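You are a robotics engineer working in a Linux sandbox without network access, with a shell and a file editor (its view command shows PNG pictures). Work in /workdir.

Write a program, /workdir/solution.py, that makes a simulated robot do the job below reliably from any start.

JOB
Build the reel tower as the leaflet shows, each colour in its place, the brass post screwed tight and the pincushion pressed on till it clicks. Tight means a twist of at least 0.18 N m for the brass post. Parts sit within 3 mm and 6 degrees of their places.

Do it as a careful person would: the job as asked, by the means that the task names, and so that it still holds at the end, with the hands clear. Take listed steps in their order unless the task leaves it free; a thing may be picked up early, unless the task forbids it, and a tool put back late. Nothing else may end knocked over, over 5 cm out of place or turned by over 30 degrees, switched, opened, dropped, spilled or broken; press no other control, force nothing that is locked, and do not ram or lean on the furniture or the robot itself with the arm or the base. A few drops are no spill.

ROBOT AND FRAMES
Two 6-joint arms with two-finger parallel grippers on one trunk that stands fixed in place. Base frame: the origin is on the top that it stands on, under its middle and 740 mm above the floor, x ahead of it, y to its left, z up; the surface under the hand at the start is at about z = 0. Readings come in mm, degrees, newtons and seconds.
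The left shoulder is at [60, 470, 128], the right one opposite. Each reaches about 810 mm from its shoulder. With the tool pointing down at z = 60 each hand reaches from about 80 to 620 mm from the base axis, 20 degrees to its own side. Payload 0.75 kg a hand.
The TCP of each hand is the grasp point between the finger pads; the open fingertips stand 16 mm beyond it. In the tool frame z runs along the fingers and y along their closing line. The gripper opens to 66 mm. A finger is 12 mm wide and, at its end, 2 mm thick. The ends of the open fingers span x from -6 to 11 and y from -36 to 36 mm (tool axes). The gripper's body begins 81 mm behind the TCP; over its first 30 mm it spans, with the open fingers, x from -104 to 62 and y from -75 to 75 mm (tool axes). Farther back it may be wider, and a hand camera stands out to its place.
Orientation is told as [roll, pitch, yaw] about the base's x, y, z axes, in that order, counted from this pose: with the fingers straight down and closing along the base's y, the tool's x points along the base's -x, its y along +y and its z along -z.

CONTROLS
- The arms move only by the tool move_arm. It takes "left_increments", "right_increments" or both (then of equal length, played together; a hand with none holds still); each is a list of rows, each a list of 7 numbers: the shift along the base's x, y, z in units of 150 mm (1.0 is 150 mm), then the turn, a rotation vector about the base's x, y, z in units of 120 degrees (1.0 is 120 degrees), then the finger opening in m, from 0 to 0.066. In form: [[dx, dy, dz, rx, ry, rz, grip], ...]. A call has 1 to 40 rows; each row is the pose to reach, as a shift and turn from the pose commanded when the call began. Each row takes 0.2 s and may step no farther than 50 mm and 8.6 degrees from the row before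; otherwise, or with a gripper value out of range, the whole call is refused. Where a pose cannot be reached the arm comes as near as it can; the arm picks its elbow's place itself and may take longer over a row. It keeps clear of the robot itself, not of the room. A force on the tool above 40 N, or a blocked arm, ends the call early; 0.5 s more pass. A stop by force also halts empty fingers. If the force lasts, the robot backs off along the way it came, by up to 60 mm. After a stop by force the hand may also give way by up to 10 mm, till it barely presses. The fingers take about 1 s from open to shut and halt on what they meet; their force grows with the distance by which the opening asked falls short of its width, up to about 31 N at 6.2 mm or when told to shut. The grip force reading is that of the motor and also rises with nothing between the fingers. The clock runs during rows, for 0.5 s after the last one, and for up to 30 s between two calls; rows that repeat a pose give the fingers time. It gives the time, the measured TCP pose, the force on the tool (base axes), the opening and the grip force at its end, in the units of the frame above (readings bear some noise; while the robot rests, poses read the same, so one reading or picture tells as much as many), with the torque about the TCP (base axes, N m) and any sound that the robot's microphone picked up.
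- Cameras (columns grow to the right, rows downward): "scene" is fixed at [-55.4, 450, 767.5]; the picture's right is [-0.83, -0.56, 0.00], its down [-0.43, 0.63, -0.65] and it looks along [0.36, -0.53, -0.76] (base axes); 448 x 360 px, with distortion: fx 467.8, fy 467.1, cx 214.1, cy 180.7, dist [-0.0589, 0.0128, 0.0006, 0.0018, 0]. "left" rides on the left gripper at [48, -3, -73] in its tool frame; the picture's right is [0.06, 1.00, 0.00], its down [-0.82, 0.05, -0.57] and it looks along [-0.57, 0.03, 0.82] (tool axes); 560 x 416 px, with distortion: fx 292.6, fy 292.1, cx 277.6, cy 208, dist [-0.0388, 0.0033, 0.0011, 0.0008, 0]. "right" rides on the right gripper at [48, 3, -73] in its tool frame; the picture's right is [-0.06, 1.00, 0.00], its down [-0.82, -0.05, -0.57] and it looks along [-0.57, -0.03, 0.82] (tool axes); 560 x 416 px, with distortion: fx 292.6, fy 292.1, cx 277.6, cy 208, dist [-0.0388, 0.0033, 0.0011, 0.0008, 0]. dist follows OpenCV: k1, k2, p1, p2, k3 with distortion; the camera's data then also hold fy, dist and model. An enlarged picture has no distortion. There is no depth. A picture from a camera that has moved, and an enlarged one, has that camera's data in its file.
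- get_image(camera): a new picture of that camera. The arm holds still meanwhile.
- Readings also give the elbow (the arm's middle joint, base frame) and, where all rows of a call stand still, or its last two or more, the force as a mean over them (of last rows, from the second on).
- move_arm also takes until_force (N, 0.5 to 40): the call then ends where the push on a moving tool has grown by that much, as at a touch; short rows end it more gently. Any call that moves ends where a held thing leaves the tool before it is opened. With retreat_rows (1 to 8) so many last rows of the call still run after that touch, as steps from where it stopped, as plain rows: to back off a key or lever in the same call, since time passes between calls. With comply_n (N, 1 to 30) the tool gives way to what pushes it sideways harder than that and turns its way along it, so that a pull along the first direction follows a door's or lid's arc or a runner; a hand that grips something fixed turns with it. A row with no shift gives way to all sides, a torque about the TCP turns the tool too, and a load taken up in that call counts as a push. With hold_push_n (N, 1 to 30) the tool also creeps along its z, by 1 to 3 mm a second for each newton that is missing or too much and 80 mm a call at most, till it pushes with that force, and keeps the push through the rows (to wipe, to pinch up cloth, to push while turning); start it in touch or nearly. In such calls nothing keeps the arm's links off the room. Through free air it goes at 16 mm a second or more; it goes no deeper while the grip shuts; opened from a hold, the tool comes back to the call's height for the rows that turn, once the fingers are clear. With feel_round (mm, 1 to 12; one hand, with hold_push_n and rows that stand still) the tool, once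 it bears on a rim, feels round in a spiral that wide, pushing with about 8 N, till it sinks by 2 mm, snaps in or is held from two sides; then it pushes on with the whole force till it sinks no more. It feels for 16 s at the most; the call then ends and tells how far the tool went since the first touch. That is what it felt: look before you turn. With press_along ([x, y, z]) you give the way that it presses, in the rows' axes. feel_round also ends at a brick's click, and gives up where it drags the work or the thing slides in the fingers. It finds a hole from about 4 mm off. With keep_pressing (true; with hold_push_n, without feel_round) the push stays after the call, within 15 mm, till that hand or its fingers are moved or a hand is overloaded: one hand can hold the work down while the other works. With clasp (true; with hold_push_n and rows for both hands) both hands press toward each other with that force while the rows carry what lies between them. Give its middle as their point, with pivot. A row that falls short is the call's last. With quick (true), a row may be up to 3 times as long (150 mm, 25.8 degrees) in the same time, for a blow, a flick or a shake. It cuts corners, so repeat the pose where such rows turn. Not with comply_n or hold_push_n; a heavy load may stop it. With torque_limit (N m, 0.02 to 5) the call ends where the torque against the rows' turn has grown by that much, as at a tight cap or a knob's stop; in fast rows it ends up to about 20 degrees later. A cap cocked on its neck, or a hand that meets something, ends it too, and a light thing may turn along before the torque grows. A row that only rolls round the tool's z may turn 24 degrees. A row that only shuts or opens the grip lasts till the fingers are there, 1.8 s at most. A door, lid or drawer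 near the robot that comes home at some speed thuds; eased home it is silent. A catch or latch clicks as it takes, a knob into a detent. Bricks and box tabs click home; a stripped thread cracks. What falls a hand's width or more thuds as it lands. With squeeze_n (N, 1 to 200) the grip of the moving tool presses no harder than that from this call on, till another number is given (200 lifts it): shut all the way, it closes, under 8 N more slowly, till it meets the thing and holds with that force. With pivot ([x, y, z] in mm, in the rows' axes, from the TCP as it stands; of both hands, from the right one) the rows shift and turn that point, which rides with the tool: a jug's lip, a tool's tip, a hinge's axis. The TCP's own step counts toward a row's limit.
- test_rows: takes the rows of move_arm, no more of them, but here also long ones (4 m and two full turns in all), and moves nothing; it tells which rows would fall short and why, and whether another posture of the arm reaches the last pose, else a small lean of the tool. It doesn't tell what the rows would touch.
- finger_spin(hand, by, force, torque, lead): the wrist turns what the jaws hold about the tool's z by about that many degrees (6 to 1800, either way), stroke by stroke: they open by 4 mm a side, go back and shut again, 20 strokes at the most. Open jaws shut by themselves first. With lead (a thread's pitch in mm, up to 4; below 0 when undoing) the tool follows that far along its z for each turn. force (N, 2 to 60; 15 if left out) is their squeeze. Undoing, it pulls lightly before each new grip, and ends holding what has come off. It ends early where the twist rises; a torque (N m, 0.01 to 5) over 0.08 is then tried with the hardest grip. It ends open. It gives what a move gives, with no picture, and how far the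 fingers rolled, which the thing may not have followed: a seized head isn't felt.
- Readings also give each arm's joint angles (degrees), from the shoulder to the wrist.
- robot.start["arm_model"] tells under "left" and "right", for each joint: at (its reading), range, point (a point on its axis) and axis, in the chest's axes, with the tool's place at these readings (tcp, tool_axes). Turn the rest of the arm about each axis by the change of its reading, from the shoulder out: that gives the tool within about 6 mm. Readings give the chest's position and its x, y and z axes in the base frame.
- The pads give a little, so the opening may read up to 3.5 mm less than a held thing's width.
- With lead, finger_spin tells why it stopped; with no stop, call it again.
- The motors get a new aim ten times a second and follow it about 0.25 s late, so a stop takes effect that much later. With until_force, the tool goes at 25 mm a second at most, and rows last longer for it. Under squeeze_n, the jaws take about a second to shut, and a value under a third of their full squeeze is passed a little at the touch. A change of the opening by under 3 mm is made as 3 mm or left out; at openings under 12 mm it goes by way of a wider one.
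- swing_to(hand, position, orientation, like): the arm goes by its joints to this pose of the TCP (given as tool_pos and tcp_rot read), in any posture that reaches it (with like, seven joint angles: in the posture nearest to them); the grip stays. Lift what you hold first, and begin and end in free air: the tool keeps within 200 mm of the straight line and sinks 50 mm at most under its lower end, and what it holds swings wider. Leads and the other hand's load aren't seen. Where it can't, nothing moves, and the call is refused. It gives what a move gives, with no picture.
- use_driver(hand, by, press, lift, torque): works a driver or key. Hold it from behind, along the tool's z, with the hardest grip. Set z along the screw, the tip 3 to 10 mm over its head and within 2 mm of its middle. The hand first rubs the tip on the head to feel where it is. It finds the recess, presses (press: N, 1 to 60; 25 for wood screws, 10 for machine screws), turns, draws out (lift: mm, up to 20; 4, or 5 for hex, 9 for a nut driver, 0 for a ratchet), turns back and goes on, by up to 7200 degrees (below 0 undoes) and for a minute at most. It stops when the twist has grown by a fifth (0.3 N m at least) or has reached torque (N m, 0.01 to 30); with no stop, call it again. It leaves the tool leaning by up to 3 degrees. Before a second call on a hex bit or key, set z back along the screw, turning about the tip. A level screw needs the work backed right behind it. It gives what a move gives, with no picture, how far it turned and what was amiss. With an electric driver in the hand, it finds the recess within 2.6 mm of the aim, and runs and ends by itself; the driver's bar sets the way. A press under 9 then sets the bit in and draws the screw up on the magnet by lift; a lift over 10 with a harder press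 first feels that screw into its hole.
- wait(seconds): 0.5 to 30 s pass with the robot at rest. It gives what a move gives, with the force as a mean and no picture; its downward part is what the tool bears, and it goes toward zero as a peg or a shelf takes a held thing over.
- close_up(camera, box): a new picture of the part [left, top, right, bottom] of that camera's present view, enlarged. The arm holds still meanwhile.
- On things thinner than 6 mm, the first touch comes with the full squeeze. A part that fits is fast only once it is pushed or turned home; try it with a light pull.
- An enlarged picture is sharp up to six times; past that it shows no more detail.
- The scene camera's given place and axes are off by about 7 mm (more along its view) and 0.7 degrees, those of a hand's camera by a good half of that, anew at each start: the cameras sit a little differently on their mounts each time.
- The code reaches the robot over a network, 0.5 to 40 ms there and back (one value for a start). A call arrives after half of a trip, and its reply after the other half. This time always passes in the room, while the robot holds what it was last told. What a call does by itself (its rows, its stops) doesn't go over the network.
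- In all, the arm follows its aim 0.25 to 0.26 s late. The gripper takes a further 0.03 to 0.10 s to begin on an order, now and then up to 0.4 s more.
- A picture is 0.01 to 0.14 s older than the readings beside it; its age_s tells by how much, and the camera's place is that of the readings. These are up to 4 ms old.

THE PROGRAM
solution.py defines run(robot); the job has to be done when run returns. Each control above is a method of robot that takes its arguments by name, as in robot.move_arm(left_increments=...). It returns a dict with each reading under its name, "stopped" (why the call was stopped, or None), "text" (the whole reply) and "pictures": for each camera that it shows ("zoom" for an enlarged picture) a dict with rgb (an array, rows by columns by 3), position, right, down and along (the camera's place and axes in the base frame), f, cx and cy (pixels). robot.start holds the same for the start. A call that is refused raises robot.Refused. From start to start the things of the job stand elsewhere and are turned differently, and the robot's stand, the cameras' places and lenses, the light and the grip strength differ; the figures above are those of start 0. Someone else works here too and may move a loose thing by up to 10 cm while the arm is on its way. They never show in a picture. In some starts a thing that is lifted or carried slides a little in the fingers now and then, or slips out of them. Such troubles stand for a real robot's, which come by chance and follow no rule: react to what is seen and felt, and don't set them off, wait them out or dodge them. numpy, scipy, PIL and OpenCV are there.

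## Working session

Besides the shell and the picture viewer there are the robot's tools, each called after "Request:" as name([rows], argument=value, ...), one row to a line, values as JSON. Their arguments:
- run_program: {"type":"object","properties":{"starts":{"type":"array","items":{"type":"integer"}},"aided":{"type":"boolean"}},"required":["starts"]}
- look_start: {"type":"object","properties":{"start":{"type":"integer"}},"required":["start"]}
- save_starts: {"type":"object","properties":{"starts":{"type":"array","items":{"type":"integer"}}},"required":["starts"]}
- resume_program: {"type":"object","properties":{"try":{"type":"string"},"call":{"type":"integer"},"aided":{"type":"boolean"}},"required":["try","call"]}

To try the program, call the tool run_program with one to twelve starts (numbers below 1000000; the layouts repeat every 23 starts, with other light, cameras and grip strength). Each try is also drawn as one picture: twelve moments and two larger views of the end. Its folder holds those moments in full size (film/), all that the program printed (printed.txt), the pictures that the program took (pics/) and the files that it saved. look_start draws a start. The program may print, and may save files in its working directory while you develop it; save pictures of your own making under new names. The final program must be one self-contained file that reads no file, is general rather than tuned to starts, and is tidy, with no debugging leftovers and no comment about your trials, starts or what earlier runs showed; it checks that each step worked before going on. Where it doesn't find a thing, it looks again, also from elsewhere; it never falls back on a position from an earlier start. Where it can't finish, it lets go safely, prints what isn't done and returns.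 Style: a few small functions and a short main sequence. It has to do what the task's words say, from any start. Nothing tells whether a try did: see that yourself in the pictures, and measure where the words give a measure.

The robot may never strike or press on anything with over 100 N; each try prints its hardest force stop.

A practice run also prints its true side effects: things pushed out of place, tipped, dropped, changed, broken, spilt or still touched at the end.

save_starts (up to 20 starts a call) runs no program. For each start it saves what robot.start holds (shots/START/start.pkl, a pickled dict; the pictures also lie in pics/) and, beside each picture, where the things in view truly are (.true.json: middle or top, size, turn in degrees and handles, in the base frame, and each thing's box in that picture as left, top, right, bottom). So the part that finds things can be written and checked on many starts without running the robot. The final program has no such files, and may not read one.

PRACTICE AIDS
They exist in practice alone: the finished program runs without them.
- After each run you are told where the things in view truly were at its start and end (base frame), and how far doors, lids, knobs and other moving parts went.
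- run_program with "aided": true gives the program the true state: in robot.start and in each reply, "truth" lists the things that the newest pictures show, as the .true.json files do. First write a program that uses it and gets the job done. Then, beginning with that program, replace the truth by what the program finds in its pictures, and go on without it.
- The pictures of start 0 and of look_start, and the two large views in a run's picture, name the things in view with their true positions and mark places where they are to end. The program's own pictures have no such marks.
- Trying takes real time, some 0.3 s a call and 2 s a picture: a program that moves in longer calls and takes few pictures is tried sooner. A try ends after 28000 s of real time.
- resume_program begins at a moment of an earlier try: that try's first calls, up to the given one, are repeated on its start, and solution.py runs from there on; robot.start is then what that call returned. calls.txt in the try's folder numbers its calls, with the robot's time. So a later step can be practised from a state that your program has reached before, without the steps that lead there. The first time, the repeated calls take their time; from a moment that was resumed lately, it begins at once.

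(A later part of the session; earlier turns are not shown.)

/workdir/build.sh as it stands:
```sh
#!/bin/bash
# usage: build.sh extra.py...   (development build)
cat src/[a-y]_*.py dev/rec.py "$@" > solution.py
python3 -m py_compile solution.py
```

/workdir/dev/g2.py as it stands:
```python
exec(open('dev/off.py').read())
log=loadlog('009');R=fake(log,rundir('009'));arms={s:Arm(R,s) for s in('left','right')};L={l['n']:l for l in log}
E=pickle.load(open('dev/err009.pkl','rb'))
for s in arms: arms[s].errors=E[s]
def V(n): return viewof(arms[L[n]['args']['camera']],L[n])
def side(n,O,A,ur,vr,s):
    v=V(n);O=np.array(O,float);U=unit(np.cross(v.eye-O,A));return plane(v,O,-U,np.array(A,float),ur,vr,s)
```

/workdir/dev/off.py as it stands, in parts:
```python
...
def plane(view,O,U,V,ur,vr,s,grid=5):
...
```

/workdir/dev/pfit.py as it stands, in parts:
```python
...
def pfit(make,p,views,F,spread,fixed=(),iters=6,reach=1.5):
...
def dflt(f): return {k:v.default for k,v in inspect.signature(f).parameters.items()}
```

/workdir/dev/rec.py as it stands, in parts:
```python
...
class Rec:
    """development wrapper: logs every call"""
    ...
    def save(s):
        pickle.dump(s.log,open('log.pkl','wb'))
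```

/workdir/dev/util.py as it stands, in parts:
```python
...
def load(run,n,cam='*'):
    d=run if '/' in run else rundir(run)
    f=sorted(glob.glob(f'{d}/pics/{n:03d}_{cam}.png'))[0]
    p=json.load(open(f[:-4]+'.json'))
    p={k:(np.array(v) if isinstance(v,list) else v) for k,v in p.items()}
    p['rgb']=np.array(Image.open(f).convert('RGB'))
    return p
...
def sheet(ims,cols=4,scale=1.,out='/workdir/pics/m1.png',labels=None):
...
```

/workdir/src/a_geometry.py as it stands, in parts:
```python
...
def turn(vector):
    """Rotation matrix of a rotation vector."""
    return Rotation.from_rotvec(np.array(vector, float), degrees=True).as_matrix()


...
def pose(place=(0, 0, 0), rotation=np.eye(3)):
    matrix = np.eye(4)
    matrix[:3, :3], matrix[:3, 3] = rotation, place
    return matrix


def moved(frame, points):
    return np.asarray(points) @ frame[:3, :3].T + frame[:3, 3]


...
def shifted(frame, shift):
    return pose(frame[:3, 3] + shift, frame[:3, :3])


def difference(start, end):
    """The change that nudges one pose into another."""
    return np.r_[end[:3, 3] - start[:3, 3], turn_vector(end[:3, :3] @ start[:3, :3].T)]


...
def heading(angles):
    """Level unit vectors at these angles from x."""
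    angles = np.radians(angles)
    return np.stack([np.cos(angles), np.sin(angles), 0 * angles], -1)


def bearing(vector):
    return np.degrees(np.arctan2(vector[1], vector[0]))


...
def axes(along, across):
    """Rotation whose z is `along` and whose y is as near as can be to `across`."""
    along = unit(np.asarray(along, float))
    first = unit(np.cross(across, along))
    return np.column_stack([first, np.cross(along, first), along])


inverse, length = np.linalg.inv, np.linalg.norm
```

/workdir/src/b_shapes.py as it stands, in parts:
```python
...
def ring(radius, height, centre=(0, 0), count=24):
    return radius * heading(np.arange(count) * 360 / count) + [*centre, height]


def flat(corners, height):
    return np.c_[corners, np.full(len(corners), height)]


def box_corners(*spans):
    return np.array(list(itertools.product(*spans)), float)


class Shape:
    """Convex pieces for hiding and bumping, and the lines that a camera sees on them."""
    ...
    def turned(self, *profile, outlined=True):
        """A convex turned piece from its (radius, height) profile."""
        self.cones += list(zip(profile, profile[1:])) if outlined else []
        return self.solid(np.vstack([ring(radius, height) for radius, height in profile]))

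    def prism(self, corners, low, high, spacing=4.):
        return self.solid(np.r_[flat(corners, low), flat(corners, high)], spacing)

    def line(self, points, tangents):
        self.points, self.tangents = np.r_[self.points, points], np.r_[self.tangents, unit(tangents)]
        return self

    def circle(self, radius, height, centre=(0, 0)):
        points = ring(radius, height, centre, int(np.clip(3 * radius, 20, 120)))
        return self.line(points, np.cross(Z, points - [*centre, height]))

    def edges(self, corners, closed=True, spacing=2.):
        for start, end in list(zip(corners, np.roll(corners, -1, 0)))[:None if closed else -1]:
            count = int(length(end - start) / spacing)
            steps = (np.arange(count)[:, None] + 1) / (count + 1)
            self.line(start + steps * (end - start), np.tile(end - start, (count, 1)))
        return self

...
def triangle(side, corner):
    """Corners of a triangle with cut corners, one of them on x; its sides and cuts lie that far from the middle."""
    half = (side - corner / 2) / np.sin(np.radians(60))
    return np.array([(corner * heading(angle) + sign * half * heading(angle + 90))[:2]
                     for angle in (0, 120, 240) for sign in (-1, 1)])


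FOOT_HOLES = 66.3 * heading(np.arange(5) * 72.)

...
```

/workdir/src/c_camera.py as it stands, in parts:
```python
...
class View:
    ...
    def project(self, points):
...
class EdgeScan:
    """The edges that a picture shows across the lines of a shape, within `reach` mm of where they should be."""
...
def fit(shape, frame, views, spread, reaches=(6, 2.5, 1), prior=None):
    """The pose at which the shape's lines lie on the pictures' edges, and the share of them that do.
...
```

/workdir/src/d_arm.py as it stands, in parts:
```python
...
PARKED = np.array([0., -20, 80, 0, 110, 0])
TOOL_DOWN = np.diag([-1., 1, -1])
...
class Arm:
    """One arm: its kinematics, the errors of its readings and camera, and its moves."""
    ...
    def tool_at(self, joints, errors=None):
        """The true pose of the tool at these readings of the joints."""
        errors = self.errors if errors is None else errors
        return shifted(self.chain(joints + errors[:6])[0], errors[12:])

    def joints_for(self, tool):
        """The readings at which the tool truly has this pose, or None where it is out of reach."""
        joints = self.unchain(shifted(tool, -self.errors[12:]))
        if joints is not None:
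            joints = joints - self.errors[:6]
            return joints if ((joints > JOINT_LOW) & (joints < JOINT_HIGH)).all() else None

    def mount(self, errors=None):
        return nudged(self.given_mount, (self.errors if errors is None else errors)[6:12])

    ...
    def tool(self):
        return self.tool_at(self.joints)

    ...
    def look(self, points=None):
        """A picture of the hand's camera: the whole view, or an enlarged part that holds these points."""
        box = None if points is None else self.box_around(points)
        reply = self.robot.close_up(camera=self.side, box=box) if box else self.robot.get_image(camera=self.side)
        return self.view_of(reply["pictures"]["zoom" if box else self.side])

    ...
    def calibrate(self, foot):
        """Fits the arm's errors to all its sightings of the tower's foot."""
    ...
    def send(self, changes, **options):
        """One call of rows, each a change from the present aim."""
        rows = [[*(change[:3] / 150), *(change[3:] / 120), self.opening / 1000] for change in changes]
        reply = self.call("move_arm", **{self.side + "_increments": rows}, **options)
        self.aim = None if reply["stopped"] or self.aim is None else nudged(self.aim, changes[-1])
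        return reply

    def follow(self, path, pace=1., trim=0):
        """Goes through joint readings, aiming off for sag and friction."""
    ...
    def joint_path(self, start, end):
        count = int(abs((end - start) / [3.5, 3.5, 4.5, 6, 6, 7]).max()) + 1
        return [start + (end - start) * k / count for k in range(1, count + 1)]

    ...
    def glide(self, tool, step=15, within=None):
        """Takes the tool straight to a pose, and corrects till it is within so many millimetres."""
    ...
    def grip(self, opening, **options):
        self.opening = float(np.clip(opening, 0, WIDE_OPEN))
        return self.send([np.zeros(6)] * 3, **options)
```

View /workdir/pics/m1.png

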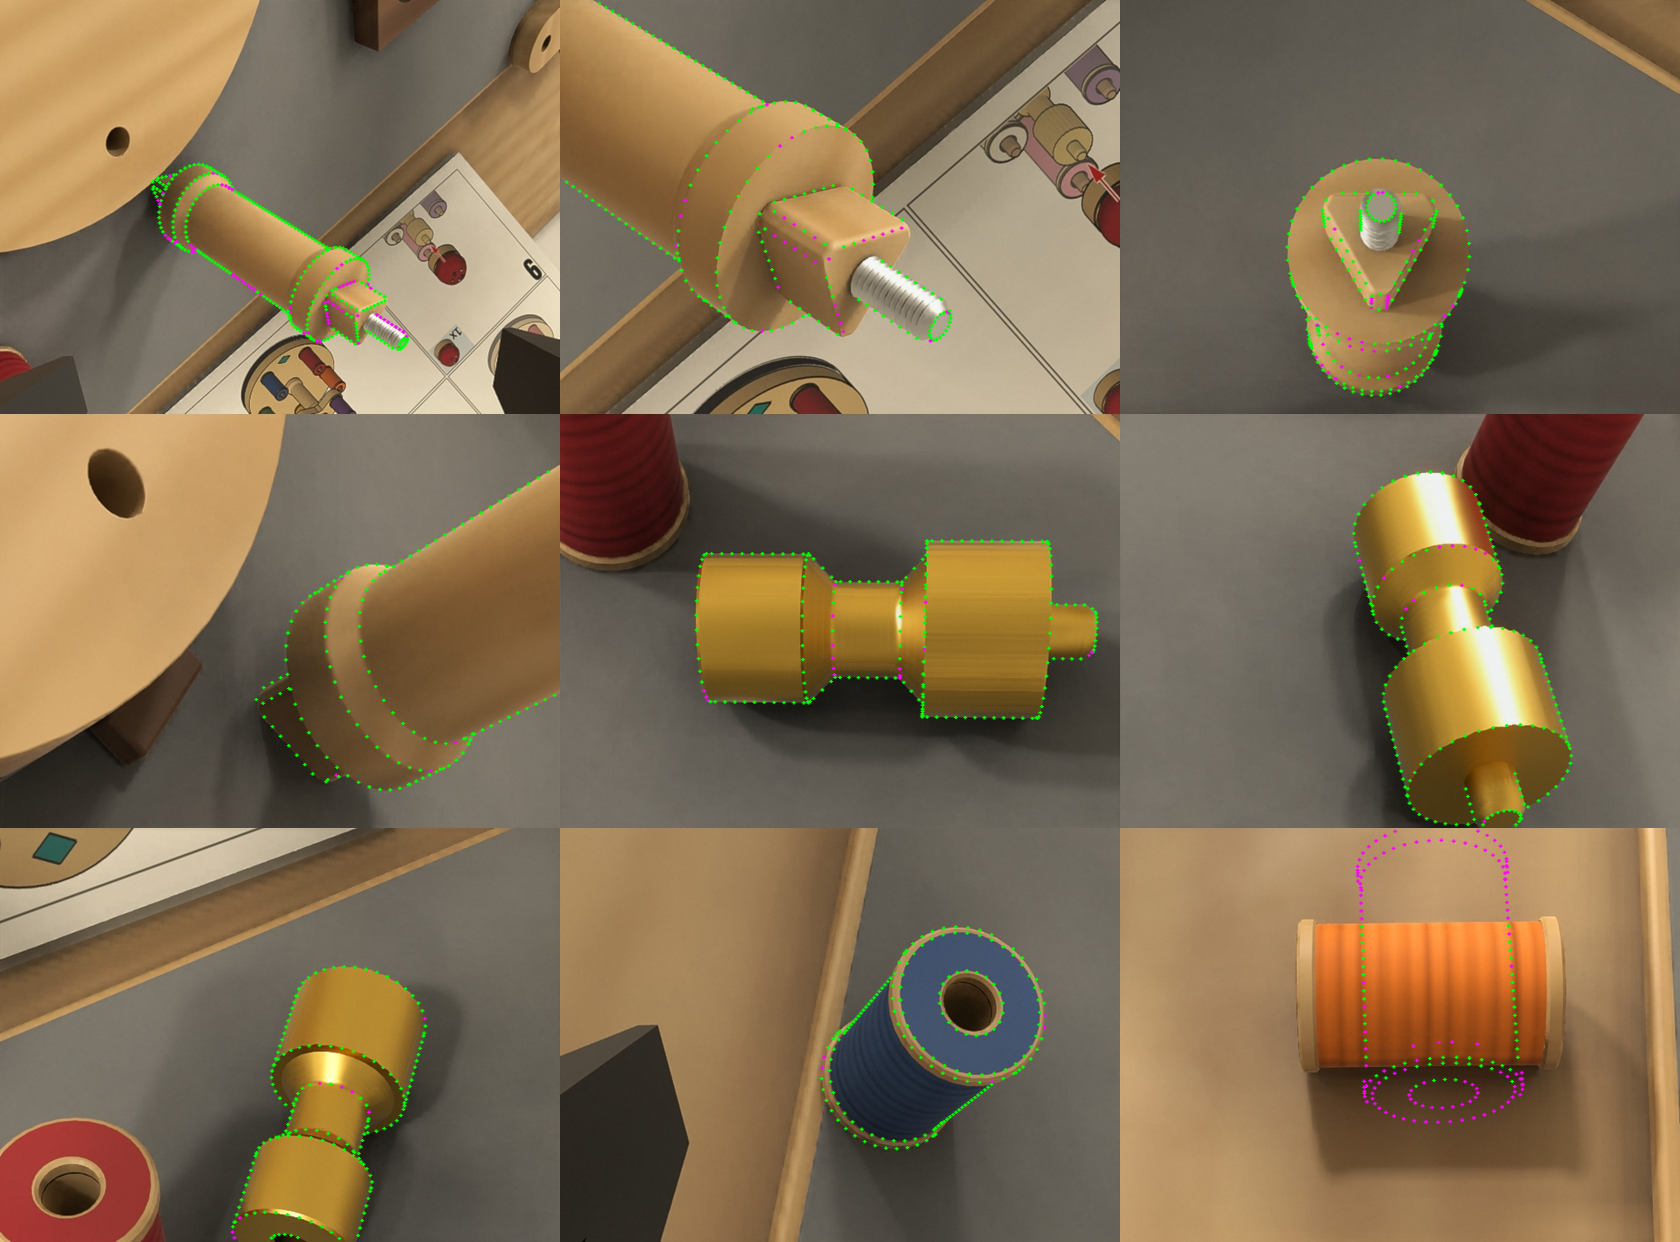

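View /workdir/pics/m2.png

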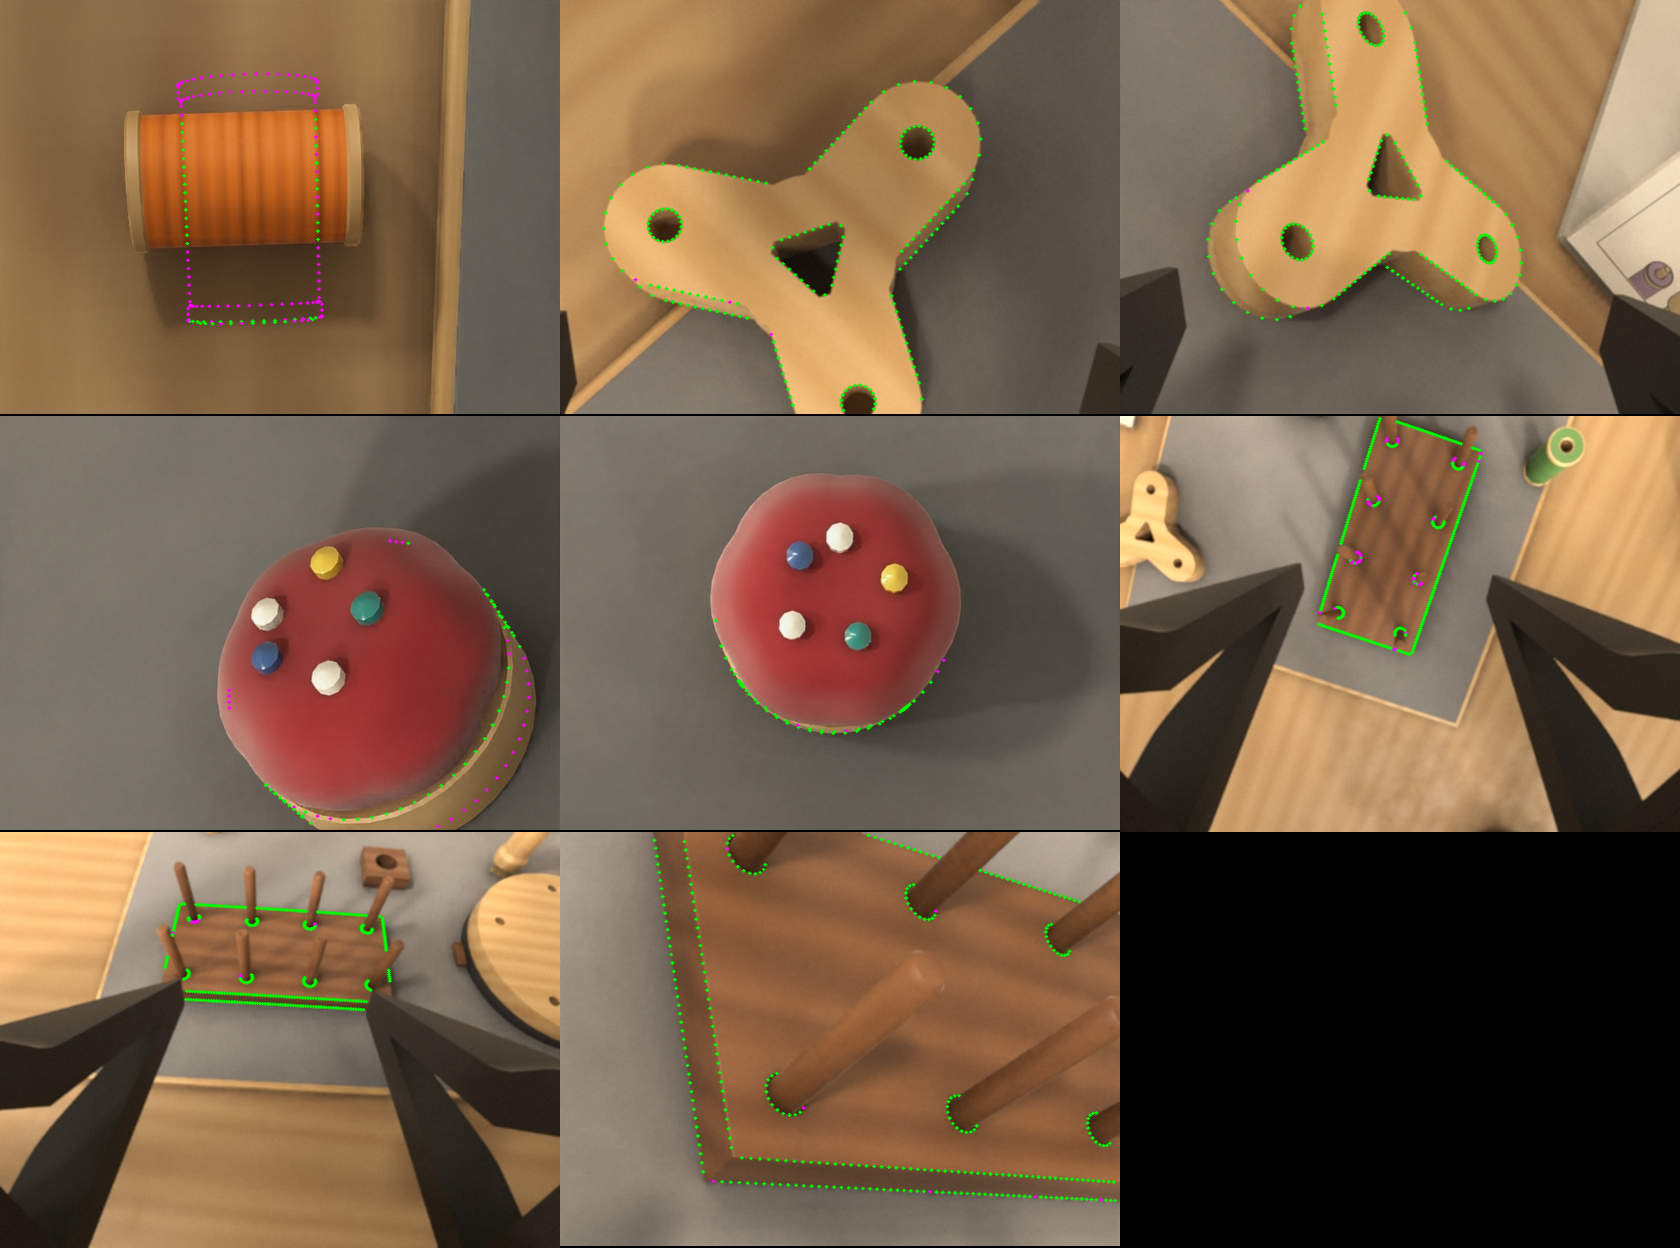

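```bash
cd /workdir && cat > dev/g3.py <<'EOF'
exec(open('dev/pfit.py').read())
ims=[]
ims+=pfit(reel,dflt(reel),[V(106),V(111)],pose([136,-147,13],axes(heading(2),Z)),[3,3,3,.3,.3,3],('H',))
def cushion(R=20.3,a=12.,b=17.,r=19.9,c=22.,d=26.,r2=17.6,r3=13.,top=30):
    sh=Shape().turned((R,0),(R,a)).circle(R,0).circle(R,a)
    sh.turned((R-1,a),(r,b),(r2,c),(r3,d),(3,top),outlined=False)
    return sh
ims+=pfit(cushion,dflt(cushion),[V(88),V(87)],pose([307,-411,9]),[2,2,1,.3,.3,.1],('b','c','d'))
v=V(88);T=fit(cushion(),pose([307,-411,9]),[v],[2,2,1,.3,.3,.1])[0]
im=v.rgb.astype('u1').copy()
for r,h in[(19.9,17),(18.6,21),(15.5,25),(9,29)]:
    for p in v.project(moved(T,ring(r,h,count=60))): cv2.circle(im,tuple(p.round().astype(int).tolist()),1,(0,255,255),-1)
ims.append(im)
ims.append(plane(V(100),np.array([189.4,-310.4,52.4]),X,Y,(-14,14),(-14,14),14,1))
sheet(ims,3)
EOF
python3 dev/g3.py; grep -l -i "pincushion" shots/*/pics/*.true.json | head -3;  python3 - <<'EOF'
import json,glob
seen=set()
for f in glob.glob('/workdir/shots/*/pics/*.true.json'):
    for t in json.load(open(f))['things']:
        k=(t['name'],tuple(t['size']))
        if k not in seen: seen.add(k);print(t)
EOF
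```

```text
{'R': 12.95, 'r': 12.19, 'f': 2.88, 'o': 11.24, 'i': 5.6, 'b': 4.5, 'H': 22.0}
   [ 136.17 -144.09   11.82] [ 0.17  2.91 -1.18  0.01 -0.19  0.01]
   [ 135.65 -145.     11.52] [-0.35  2.   -1.48 -0.    0.04  0.11]
{'R': 19.99, 'a': 12.53, 'b': 17.0, 'r': 19.9, 'c': 22.0, 'd': 26.0, 'r2': 17.6, 'r3': 13.0, 'top': 30.0}
   [ 305.43 -411.38    7.64] [-1.57 -0.38 -1.36 -0.11 -0.1  -0.  ]
   [ 304.75 -411.36    9.74] [-2.25 -0.36  0.74 -0.11 -0.16 -0.  ]
{'name': 'reel peg', 'centre': [255.0, 200.0, 40.0], 'size': [8.0, 8.0, 62.0], 'yaw': -90.0, 'tilt': 0, 'foot_top_z': [9.0, 71.0], 'box': [143, 251, 150, 263]}
{'name': 'silk reel', 'centre': [283.0, -2.0, 31.0], 'size': [26.0, 26.0, 44.0], 'yaw': 54.0, 'tilt': 0, 'foot_top_z': [9.0, 53.0], 'box': [200, 198, 211, 214]}
{'name': 'tower column', 'centre': [492.0, 104.0, 67.0], 'size': [30.0, 30.0, 115.0], 'yaw': -16.0, 'tilt': 0, 'foot_top_z': [9.0, 124.0], 'box': [238, 90, 245, 112]}
{'name': 'upper tier', 'centre': [311.0, 279.0, 14.0], 'size': [93.0, 85.0, 14.0], 'yaw': 78.0, 'tilt': 11, 'foot_top_z': [-3.0, 31.0], 'box': [177, 95, 200, 113]}
{'name': 'brass post', 'centre': [468.0, -45.0, 22.0], 'size': [26.0, 26.0, 60.0], 'yaw': 139.0, 'tilt': 87, 'foot_top_z': [7.0, 36.0]}
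```

View /workdir/pics/m1.png

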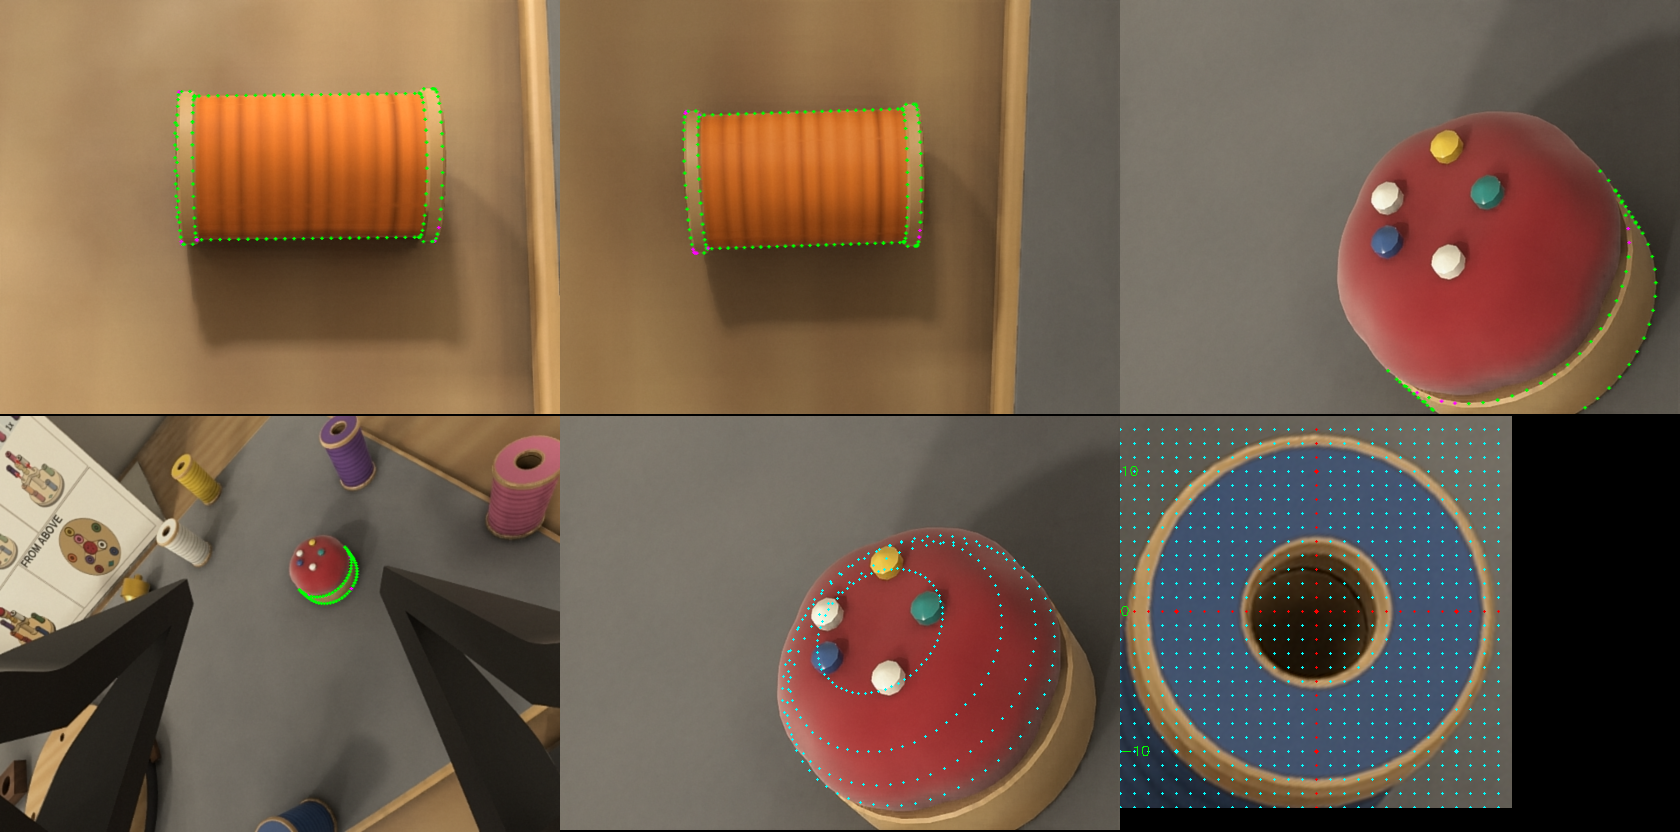

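```bash
cd /workdir && python3 - <<'EOF'
s=open('src/b_shapes.py').read()
i=s.index("FOOT_HOLES =")
s=s[:i]+'''SOCKET, TENON = triangle(6.15, 10.1), triangle(5.8, 9.4)
FOOT_HOLES, TIER_HOLES = 66.3 * heading(np.arange(5) * 72.), 37 * heading(np.arange(3) * 120.)
RACK_HOLES = box_corners((-27.5, 27.5), (-72, -24, 24, 72), [0])


def foot_shape():
    """The round foot; its origin is the middle of its top, and its diamond lies toward -x."""
    shape = Shape().turned((85.05, -24), (85.05, 0), outlined=False).circle(85.05, 0).edges(flat(SOCKET, 0))
    for hole in FOOT_HOLES:
        shape.circle(4.05, 0, hole[:2])
    return shape.edges(flat([(-61.65, 0), (-69.25, 12.7), (-76.85, 0), (-69.25, -12.7)], 0))


def rack_shape():
    corners = np.array([(42, 86.5), (-42, 86.5), (-42, -86.5), (42, -86.5)])
    shape = Shape().prism(corners, 0, 12.5).edges(flat(corners, 12.5)).edges(flat(corners, 0))
    for hole in RACK_HOLES:
        shape.circle(4.6, 12.5, hole[:2])
    return shape


def peg_shape():
    return Shape().turned((2.8, 0), (4, 1.3), (4, 60.7), (2.8, 62)).circle(3.2, .2).circle(3.2, 61.8)


def reel_shape():
    shape = Shape().turned((13, 0), (13, 3)).turned((12.2, 3), (12.2, 41)).turned((13, 41), (13, 44))
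    for radius, height in [(13, .4), (11.85, 0), (5.4, 0), (12.25, 3)]:
        shape.circle(radius, height).circle(radius, 44 - height)
    return shape


def column_shape():
    shape = Shape().turned((15, 13), (15, 21), (12.5, 25)).turned((12.5, 25), (12.5, 76))
    shape.turned((12.5, 76), (15, 80), (15, 88)).turned((2.95, 101.5), (2.95, 113.8), (2, 115))
    for radius, height in [(15, 13), (15, 21), (12.5, 25), (15, 80), (15, 88), (2, 115)]:
        shape.circle(radius, height)
    for low, high in (0, 13), (88, 101.5):
        shape.prism(TENON, low, high).edges(flat(TENON, low + .2)).edges(flat(TENON, high - .2))
        for corner in TENON:
            shape.edges(np.array([[*corner, low], [*corner, high]]), closed=False)
    return shape


def tier_shape():
    shape = Shape().turned((20, 0), (20, 14), outlined=False).edges(flat(SOCKET, 14))
    for hole in TIER_HOLES:
        arc = hole + 15 * heading(bearing(hole) + np.linspace(-90, 90, 19))
        roots = arc[[0, -1]] - .64 * hole
        shape.prism(np.r_[arc, roots][:, :2], 0, 14).circle(4.05, 14, hole[:2])
        for level in (0 * Z, 14 * Z):
            shape.line(arc + level, np.cross(Z, arc - hole))
            for side in (0, -1):
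                shape.edges(np.array([roots[side], arc[side]]) + level, closed=False)
    return shape


def post_shape():
    shape = Shape().turned((11, 0), (11, 16), (7, 20)).turned((7, 20), (7, 30)).turned((7, 30), (11, 34))
    shape.turned((13, 34), (13, 52)).turned((4, 52), (4, 59), (3, 60))
    for radius, height in [(3.8, 0), (11, 0), (11, 16), (13, 34), (13, 52), (3, 60)]:
        shape.circle(radius, height)
    return shape


def cushion_shape():
    dome = [(19.9 * np.cos(angle) ** .8, 17 + 14 * np.sin(angle)) for angle in np.radians(np.arange(-10, 81, 6))]
    return Shape().turned((20, 0), (20, 12.5)).circle(20, 0).circle(20, 12.5).turned(*dome)
'''
open('src/b_shapes.py','w').write(s)
EOF
cat > dev/common.py <<'EOF'
np.set_printoptions(precision=2,suppress=True,linewidth=200)
FOOT,RACK,PEG,REEL,COLUMN,TIER,POST,CUSHION=foot_shape(),rack_shape(),peg_shape(),reel_shape(),column_shape(),tier_shape(),post_shape(),cushion_shape()
def look_pose(arm,P,dist,azim,elev,off=18,want=0):
    d=heading(azim)*np.cos(np.radians(elev))+Z*np.sin(np.radians(elev))
    best=None
    for roll in range(0,360,15):
        right=turn(-d*roll)@heading(azim+90)
        C=pose(P+dist*d,axes(-d,np.cross(-d,right))@turn(-off*X))
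        T=C@inverse(arm.mount());q=arm.joints_for(T)
        if q is None: continue
        c=abs(q[3])/2+abs(q[5])/4+abs((roll+180)%360-180)/2+max(0,T[2,2]+.5)*300
        if best is None or c<best[0]: best=(c,q,T)
    return best
def goto(arm,T,h=230):
    t=arm.tool
    if t[2,3]<h-5: arm.glide(shifted(t,Z*(h-t[2,3])),30)
    up=shifted(T,Z*max(0,h-T[2,3]));q=arm.joints_for(up)
    arm.follow(arm.joint_path(arm.joints,q))
    if T[2,3]<h: arm.glide(T,30)
SHOTS=[]
def draw(view,items,s=1,label=''):
    im=cv2.resize(view.rgb.clip(0,255).astype('u1'),None,fx=s,fy=s,interpolation=cv2.INTER_CUBIC)
    for k,(shape,frame) in enumerate(items):
        old=view.occluders;view.occluders=old+items[:k]+items[k+1:]
        sc=EdgeScan(view,shape,frame,1);view.occluders=old
        ok=(sc.strength*(abs(sc.place)*sc.step<max(.25*sc.scale,.8))).max(1)>.25 if len(sc.pixels) else []
        for p,k in zip(sc.pixels,ok): cv2.circle(im,tuple(((p*s+(s-1)/2)*16).round().astype(int).tolist()),18,(0,255,0) if k else (255,0,255),-1,cv2.LINE_AA,4)
    cv2.putText(im,label,(3,16),0,.55,(0,255,255),2)
    return im
def shot(view,items=(),label=''):
    SHOTS.append(label);cv2.imwrite(f'v{len(SHOTS):03d}.jpg',draw(view,list(items),1,f'{len(SHOTS)} {label}')[...,::-1])
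def tilted(place,azimuth,tilt):
    return pose(place,turn(azimuth*Z)@turn(-tilt*Y)@TOOL_DOWN)
def calib(arm,F,specs):
    for az,el,d in specs:
        r=look_pose(arm,F[:3,3],d,az,el)
        if r is None: continue
        goto(arm,r[2],170);v=arm.look(moved(F,ring(100,0)))
        T,s=fit(FOOT,F,[v],[10,10,8,3,3,3],(25,8,3,1.5));print('cal',difference(F,T),s)
        if s>.7: arm.sightings.append((arm.joints,inverse(v.frame)@T));arm.calibrate(F)
    print(arm.errors)
def say(arm,tag,r=None):
    r=r or arm.reply;s=arm.side
    print(tag,'call',arm.robot.n,'t',r['clock'],'tcp',arm.tool[:3,3],'F',r[s+'_contact_force'],'w',r[s+'_grip_width'],r[s+'_finger_force'],'stop',r['stopped'],{k:v for k,v in r.items() if not k.startswith(('left','right','chest')) and k not in('clock','text','pictures','stopped','truth')})
EOF
cat > dev/exp4.py <<'EOF'
def run(robot):
    robot=Rec(robot)
    try: body(robot)
    finally: robot.save()
def body(robot):
    a,b=Arm(robot,'right'),Arm(robot,'left')
    for arm in(a,b): arm.follow(arm.joint_path(arm.joints,PARKED))
    F=pose([300,-120,33.])
    calib(b,F,[(110,65,260),(110,45,230),(140,50,280),(80,50,280),(100,55,340),(125,45,220)])
    K=pose([282.5,128,9.])
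    goto(b,look_pose(b,K[:3,3],220,120,60)[2],150)
    v=b.look();K,s=fit(RACK,K,[v],[6,6,3,1,1,1],(12,4,1.5));print('rack',K[:3,3],s);shot(v,[(RACK,K)],'rack')
    for n,(ri,hi,mode) in enumerate([(3,3,'plain'),(7,4,'feel'),(2,0,'feel0'),(6,2,'plain')]):
        P=K@pose(RACK_HOLES[ri]);az=bearing(P[:3,3]-b.shoulder);tilt=42
        G=tilted(moved(P,[0,0,56]),az,tilt)
        b.opening=26.
        goto(b,shifted(G,Z*35),130)
        v=b.look(moved(P,PEG.corners));P,s=fit(PEG,P,[v],[2,2,1,1,1,.1],(5,2,1));print('peg',P[:3,3],s);shot(v,[(PEG,P)],'peg')
        G=tilted(moved(P,[0,0,56]),az,tilt)
        b.glide(G,10,within=1.5);say(b,'at peg')
        b.grip(0);say(b,'shut');H=inverse(b.tool)@P;print(H[:3,3])
        b.glide(shifted(G,Z*30),10);say(b,'lifted')
        goal=F@pose(FOOT_HOLES[hi]);az=bearing(goal[:3,3]-b.shoulder)
        T=tilted(moved(goal,[0,0,56+8]),az,tilt)
        goto(b,T,150)
        for k in range(3):
            v=b.look();Fl,s=fit(FOOT,F,[v],[3,3,3,1,1,1],(6,2.5,1));
            Pn,s2=fit(PEG,b.tool@H,[v],[2,2,2,2,2,2],(5,2,1));shot(v,[(FOOT,Fl),(PEG,Pn)],'wide')
            hole=moved(Fl,FOOT_HOLES[hi]);v2=b.look(np.r_[moved(Pn,PEG.corners[PEG.corners[:,2]<5]),hole+ring(8,0)])
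            Pn,s2=fit(PEG,Pn,[v,v2],[1,1,1,1,1,1],(2,1));v.occluders.append((PEG,Pn));v2.occluders.append((PEG,Pn))
            Fl,s=fit(FOOT,Fl,[v,v2],[1,1,1,.5,.5,.5],(2,1));hole=moved(Fl,FOOT_HOLES[hi]);v2.occluders.pop();shot(v2,[(FOOT,Fl),(PEG,Pn)],'zoom')
            H=inverse(b.tool)@Pn
            print('foot',difference(F,Fl),s,'peg in hand',H[:3,3],H[:3,2],s2,'tip-hole',Pn[:3,3]-hole,'lean',Pn[:3,2]-Fl[:3,2])
            if k==1: break
            ax=np.cross(Pn[:3,2],Fl[:3,2])*57.3
            want=pose(hole+4*Z,turn(ax)@Pn[:3,:3]);b.glide(want@inverse(H),10,within=.8);say(b,'hover')
        if mode=='plain':
            for dz in(-2,-6,-10,-16,-22,-28):
                b.glide(pose(hole+dz*Z,want[:3,:3])@inverse(H),2);say(b,f'down {dz}');print((b.tool@H)[:3,3]-hole)
        else:
            r=b.send([np.zeros(6)]*5,hold_push_n=12,feel_round=4,press_along=[0,0,-1]);say(b,'feel');print(r['text'],(b.tool@H)[:3,3]-hole);b.aim=None
        v=b.look();shot(v,[(PEG,b.tool@H)],'in');shot(b.look(hole+ring(14,0)),[],'in')
        b.grip(22);say(b,'open');b.glide(shifted(b.tool,Z*30-20*b.tool[:3,2]),10)
        v=b.look();Pn,s=fit(PEG,pose(hole-10*Z),[v],[1,1,4,2,2,1],(8,3,1));print('after',Pn[:3,3]-hole,Pn[:3,2],s);shot(v,[(PEG,Pn)],'after')
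    goto(b,b.tool_at(PARKED))
EOF
./build.sh dev/common.py dev/exp4.py
```

```text
(no output)
```

Request:
run_program(starts=[0])

```text
start 0: the program crashed; ended at 86 s after 40 calls; force stops 0; side effects: none; picture: runs/010_start0/film.png
truly, at the start (base frame, mm): reel peg middle [255.0, 200.0, 40.0], turned -90.0 degrees; silk reel middle [428.0, -194.0, 31.0], turned -130.0 degrees; reel peg middle [255.0, 152.0, 40.0], turned -90.0 degrees; silk reel middle [136.0, -147.0, 13.0], turned -88.0 degrees; reel peg middle [255.0, 104.0, 40.0], turned -90.0 degrees; silk reel middle [483.0, -383.0, 31.0], turned 60.0 degrees; reel peg middle [255.0, 56.0, 40.0], turned -90.0 degrees; silk reel middle [189.0, 34.0, 31.0], turned 8.0 degrees; reel peg middle [310.0, 200.0, 40.0], turned -90.0 degrees; silk reel middle [190.0, -312.0, 31.0], turned -91.0 degrees; reel peg middle [310.0, 152.0, 40.0], turned -90.0 degrees; silk reel middle [356.0, -478.0, 31.0], turned 115.0 degrees; reel peg middle [310.0, 104.0, 40.0], turned -90.0 degrees; silk reel middle [253.0, -505.0, 31.0], turned -154.0 degrees; reel peg middle [310.0, 56.0, 40.0], turned -90.0 degrees; silk reel middle [427.0, -338.0, 31.0], turned -175.0 degrees
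truly, at the end (base frame, mm): reel peg middle [255.0, 200.0, 40.0], turned -90.0 degrees; silk reel middle [428.0, -194.0, 31.0], turned -130.0 degrees; reel peg middle [255.0, 152.0, 40.0], turned -90.0 degrees; silk reel middle [136.0, -147.0, 13.0], turned -88.0 degrees; reel peg middle [255.0, 104.0, 40.0], turned -90.0 degrees; silk reel middle [483.0, -383.0, 31.0], turned 60.0 degrees; reel peg middle [255.0, 56.0, 40.0], turned -90.0 degrees; silk reel middle [189.0, 34.0, 31.0], turned 8.0 degrees; reel peg middle [310.0, 200.0, 40.0], turned -90.0 degrees; silk reel middle [190.0, -312.0, 31.0], turned -91.0 degrees; reel peg middle [310.0, 152.0, 40.0], turned -90.0 degrees; silk reel middle [356.0, -478.0, 31.0], turned 115.0 degrees; reel peg middle [310.0, 104.0, 40.0], turned -90.0 degrees; silk reel middle [253.0, -505.0, 31.0], turned -154.0 degrees; reel peg middle [310.0, 56.0, 40.0], turned -90.0 degrees; silk reel middle [427.0, -338.0, 31.0], turned -175.0 degrees
cal [ 2.92  7.16 -7.93  1.69 -2.4  -2.52] 0.7238805970149254
cal [ 3.57  0.82 -0.92  0.39 -0.13  0.51] 0.9309090909090909
cal [ 4.56  1.59 -0.42  0.18 -0.25  0.29] 0.9490909090909091
cal [ 0.32  0.41  1.36  0.23  0.02 -0.16] 0.9309090909090909
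cal [ 0.28  0.49  0.89  0.17 -0.06 -0.02] 0.8618181818181818
cal [ 0.78 -0.09 -0.89 -0.12 -0.29 -0.02] 0.9651162790697675
[ 0.25 -0.28 -0.27  0.78 -0.22  3.2   1.39  0.92 -0.95  0.31  0.19 -0.05  2.09 -0.29 -0.4 ]
rack [285.54 126.44   8.27] 0.7024793388429752
Traceback (most recent call last):
  File "solution.py", line 637, in run
    try: body(robot)
         ~~~~^^^^^^^
  File "solution.py", line 651, in body
    goto(b,shifted(G,Z*35),130)
    ~~~~^^^^^^^^^^^^^^^^^^^^^^^
  File "solution.py", line 609, in goto
    if T[2,3]<h: arm.glide(T,30)
                 ~~~~~~~~~^^^^^^
  File "solution.py", line 557, in glide
    raise Trouble(f"the {self.side} hand cannot reach there")
<run_path>.Trouble: the left hand cannot reach there
```

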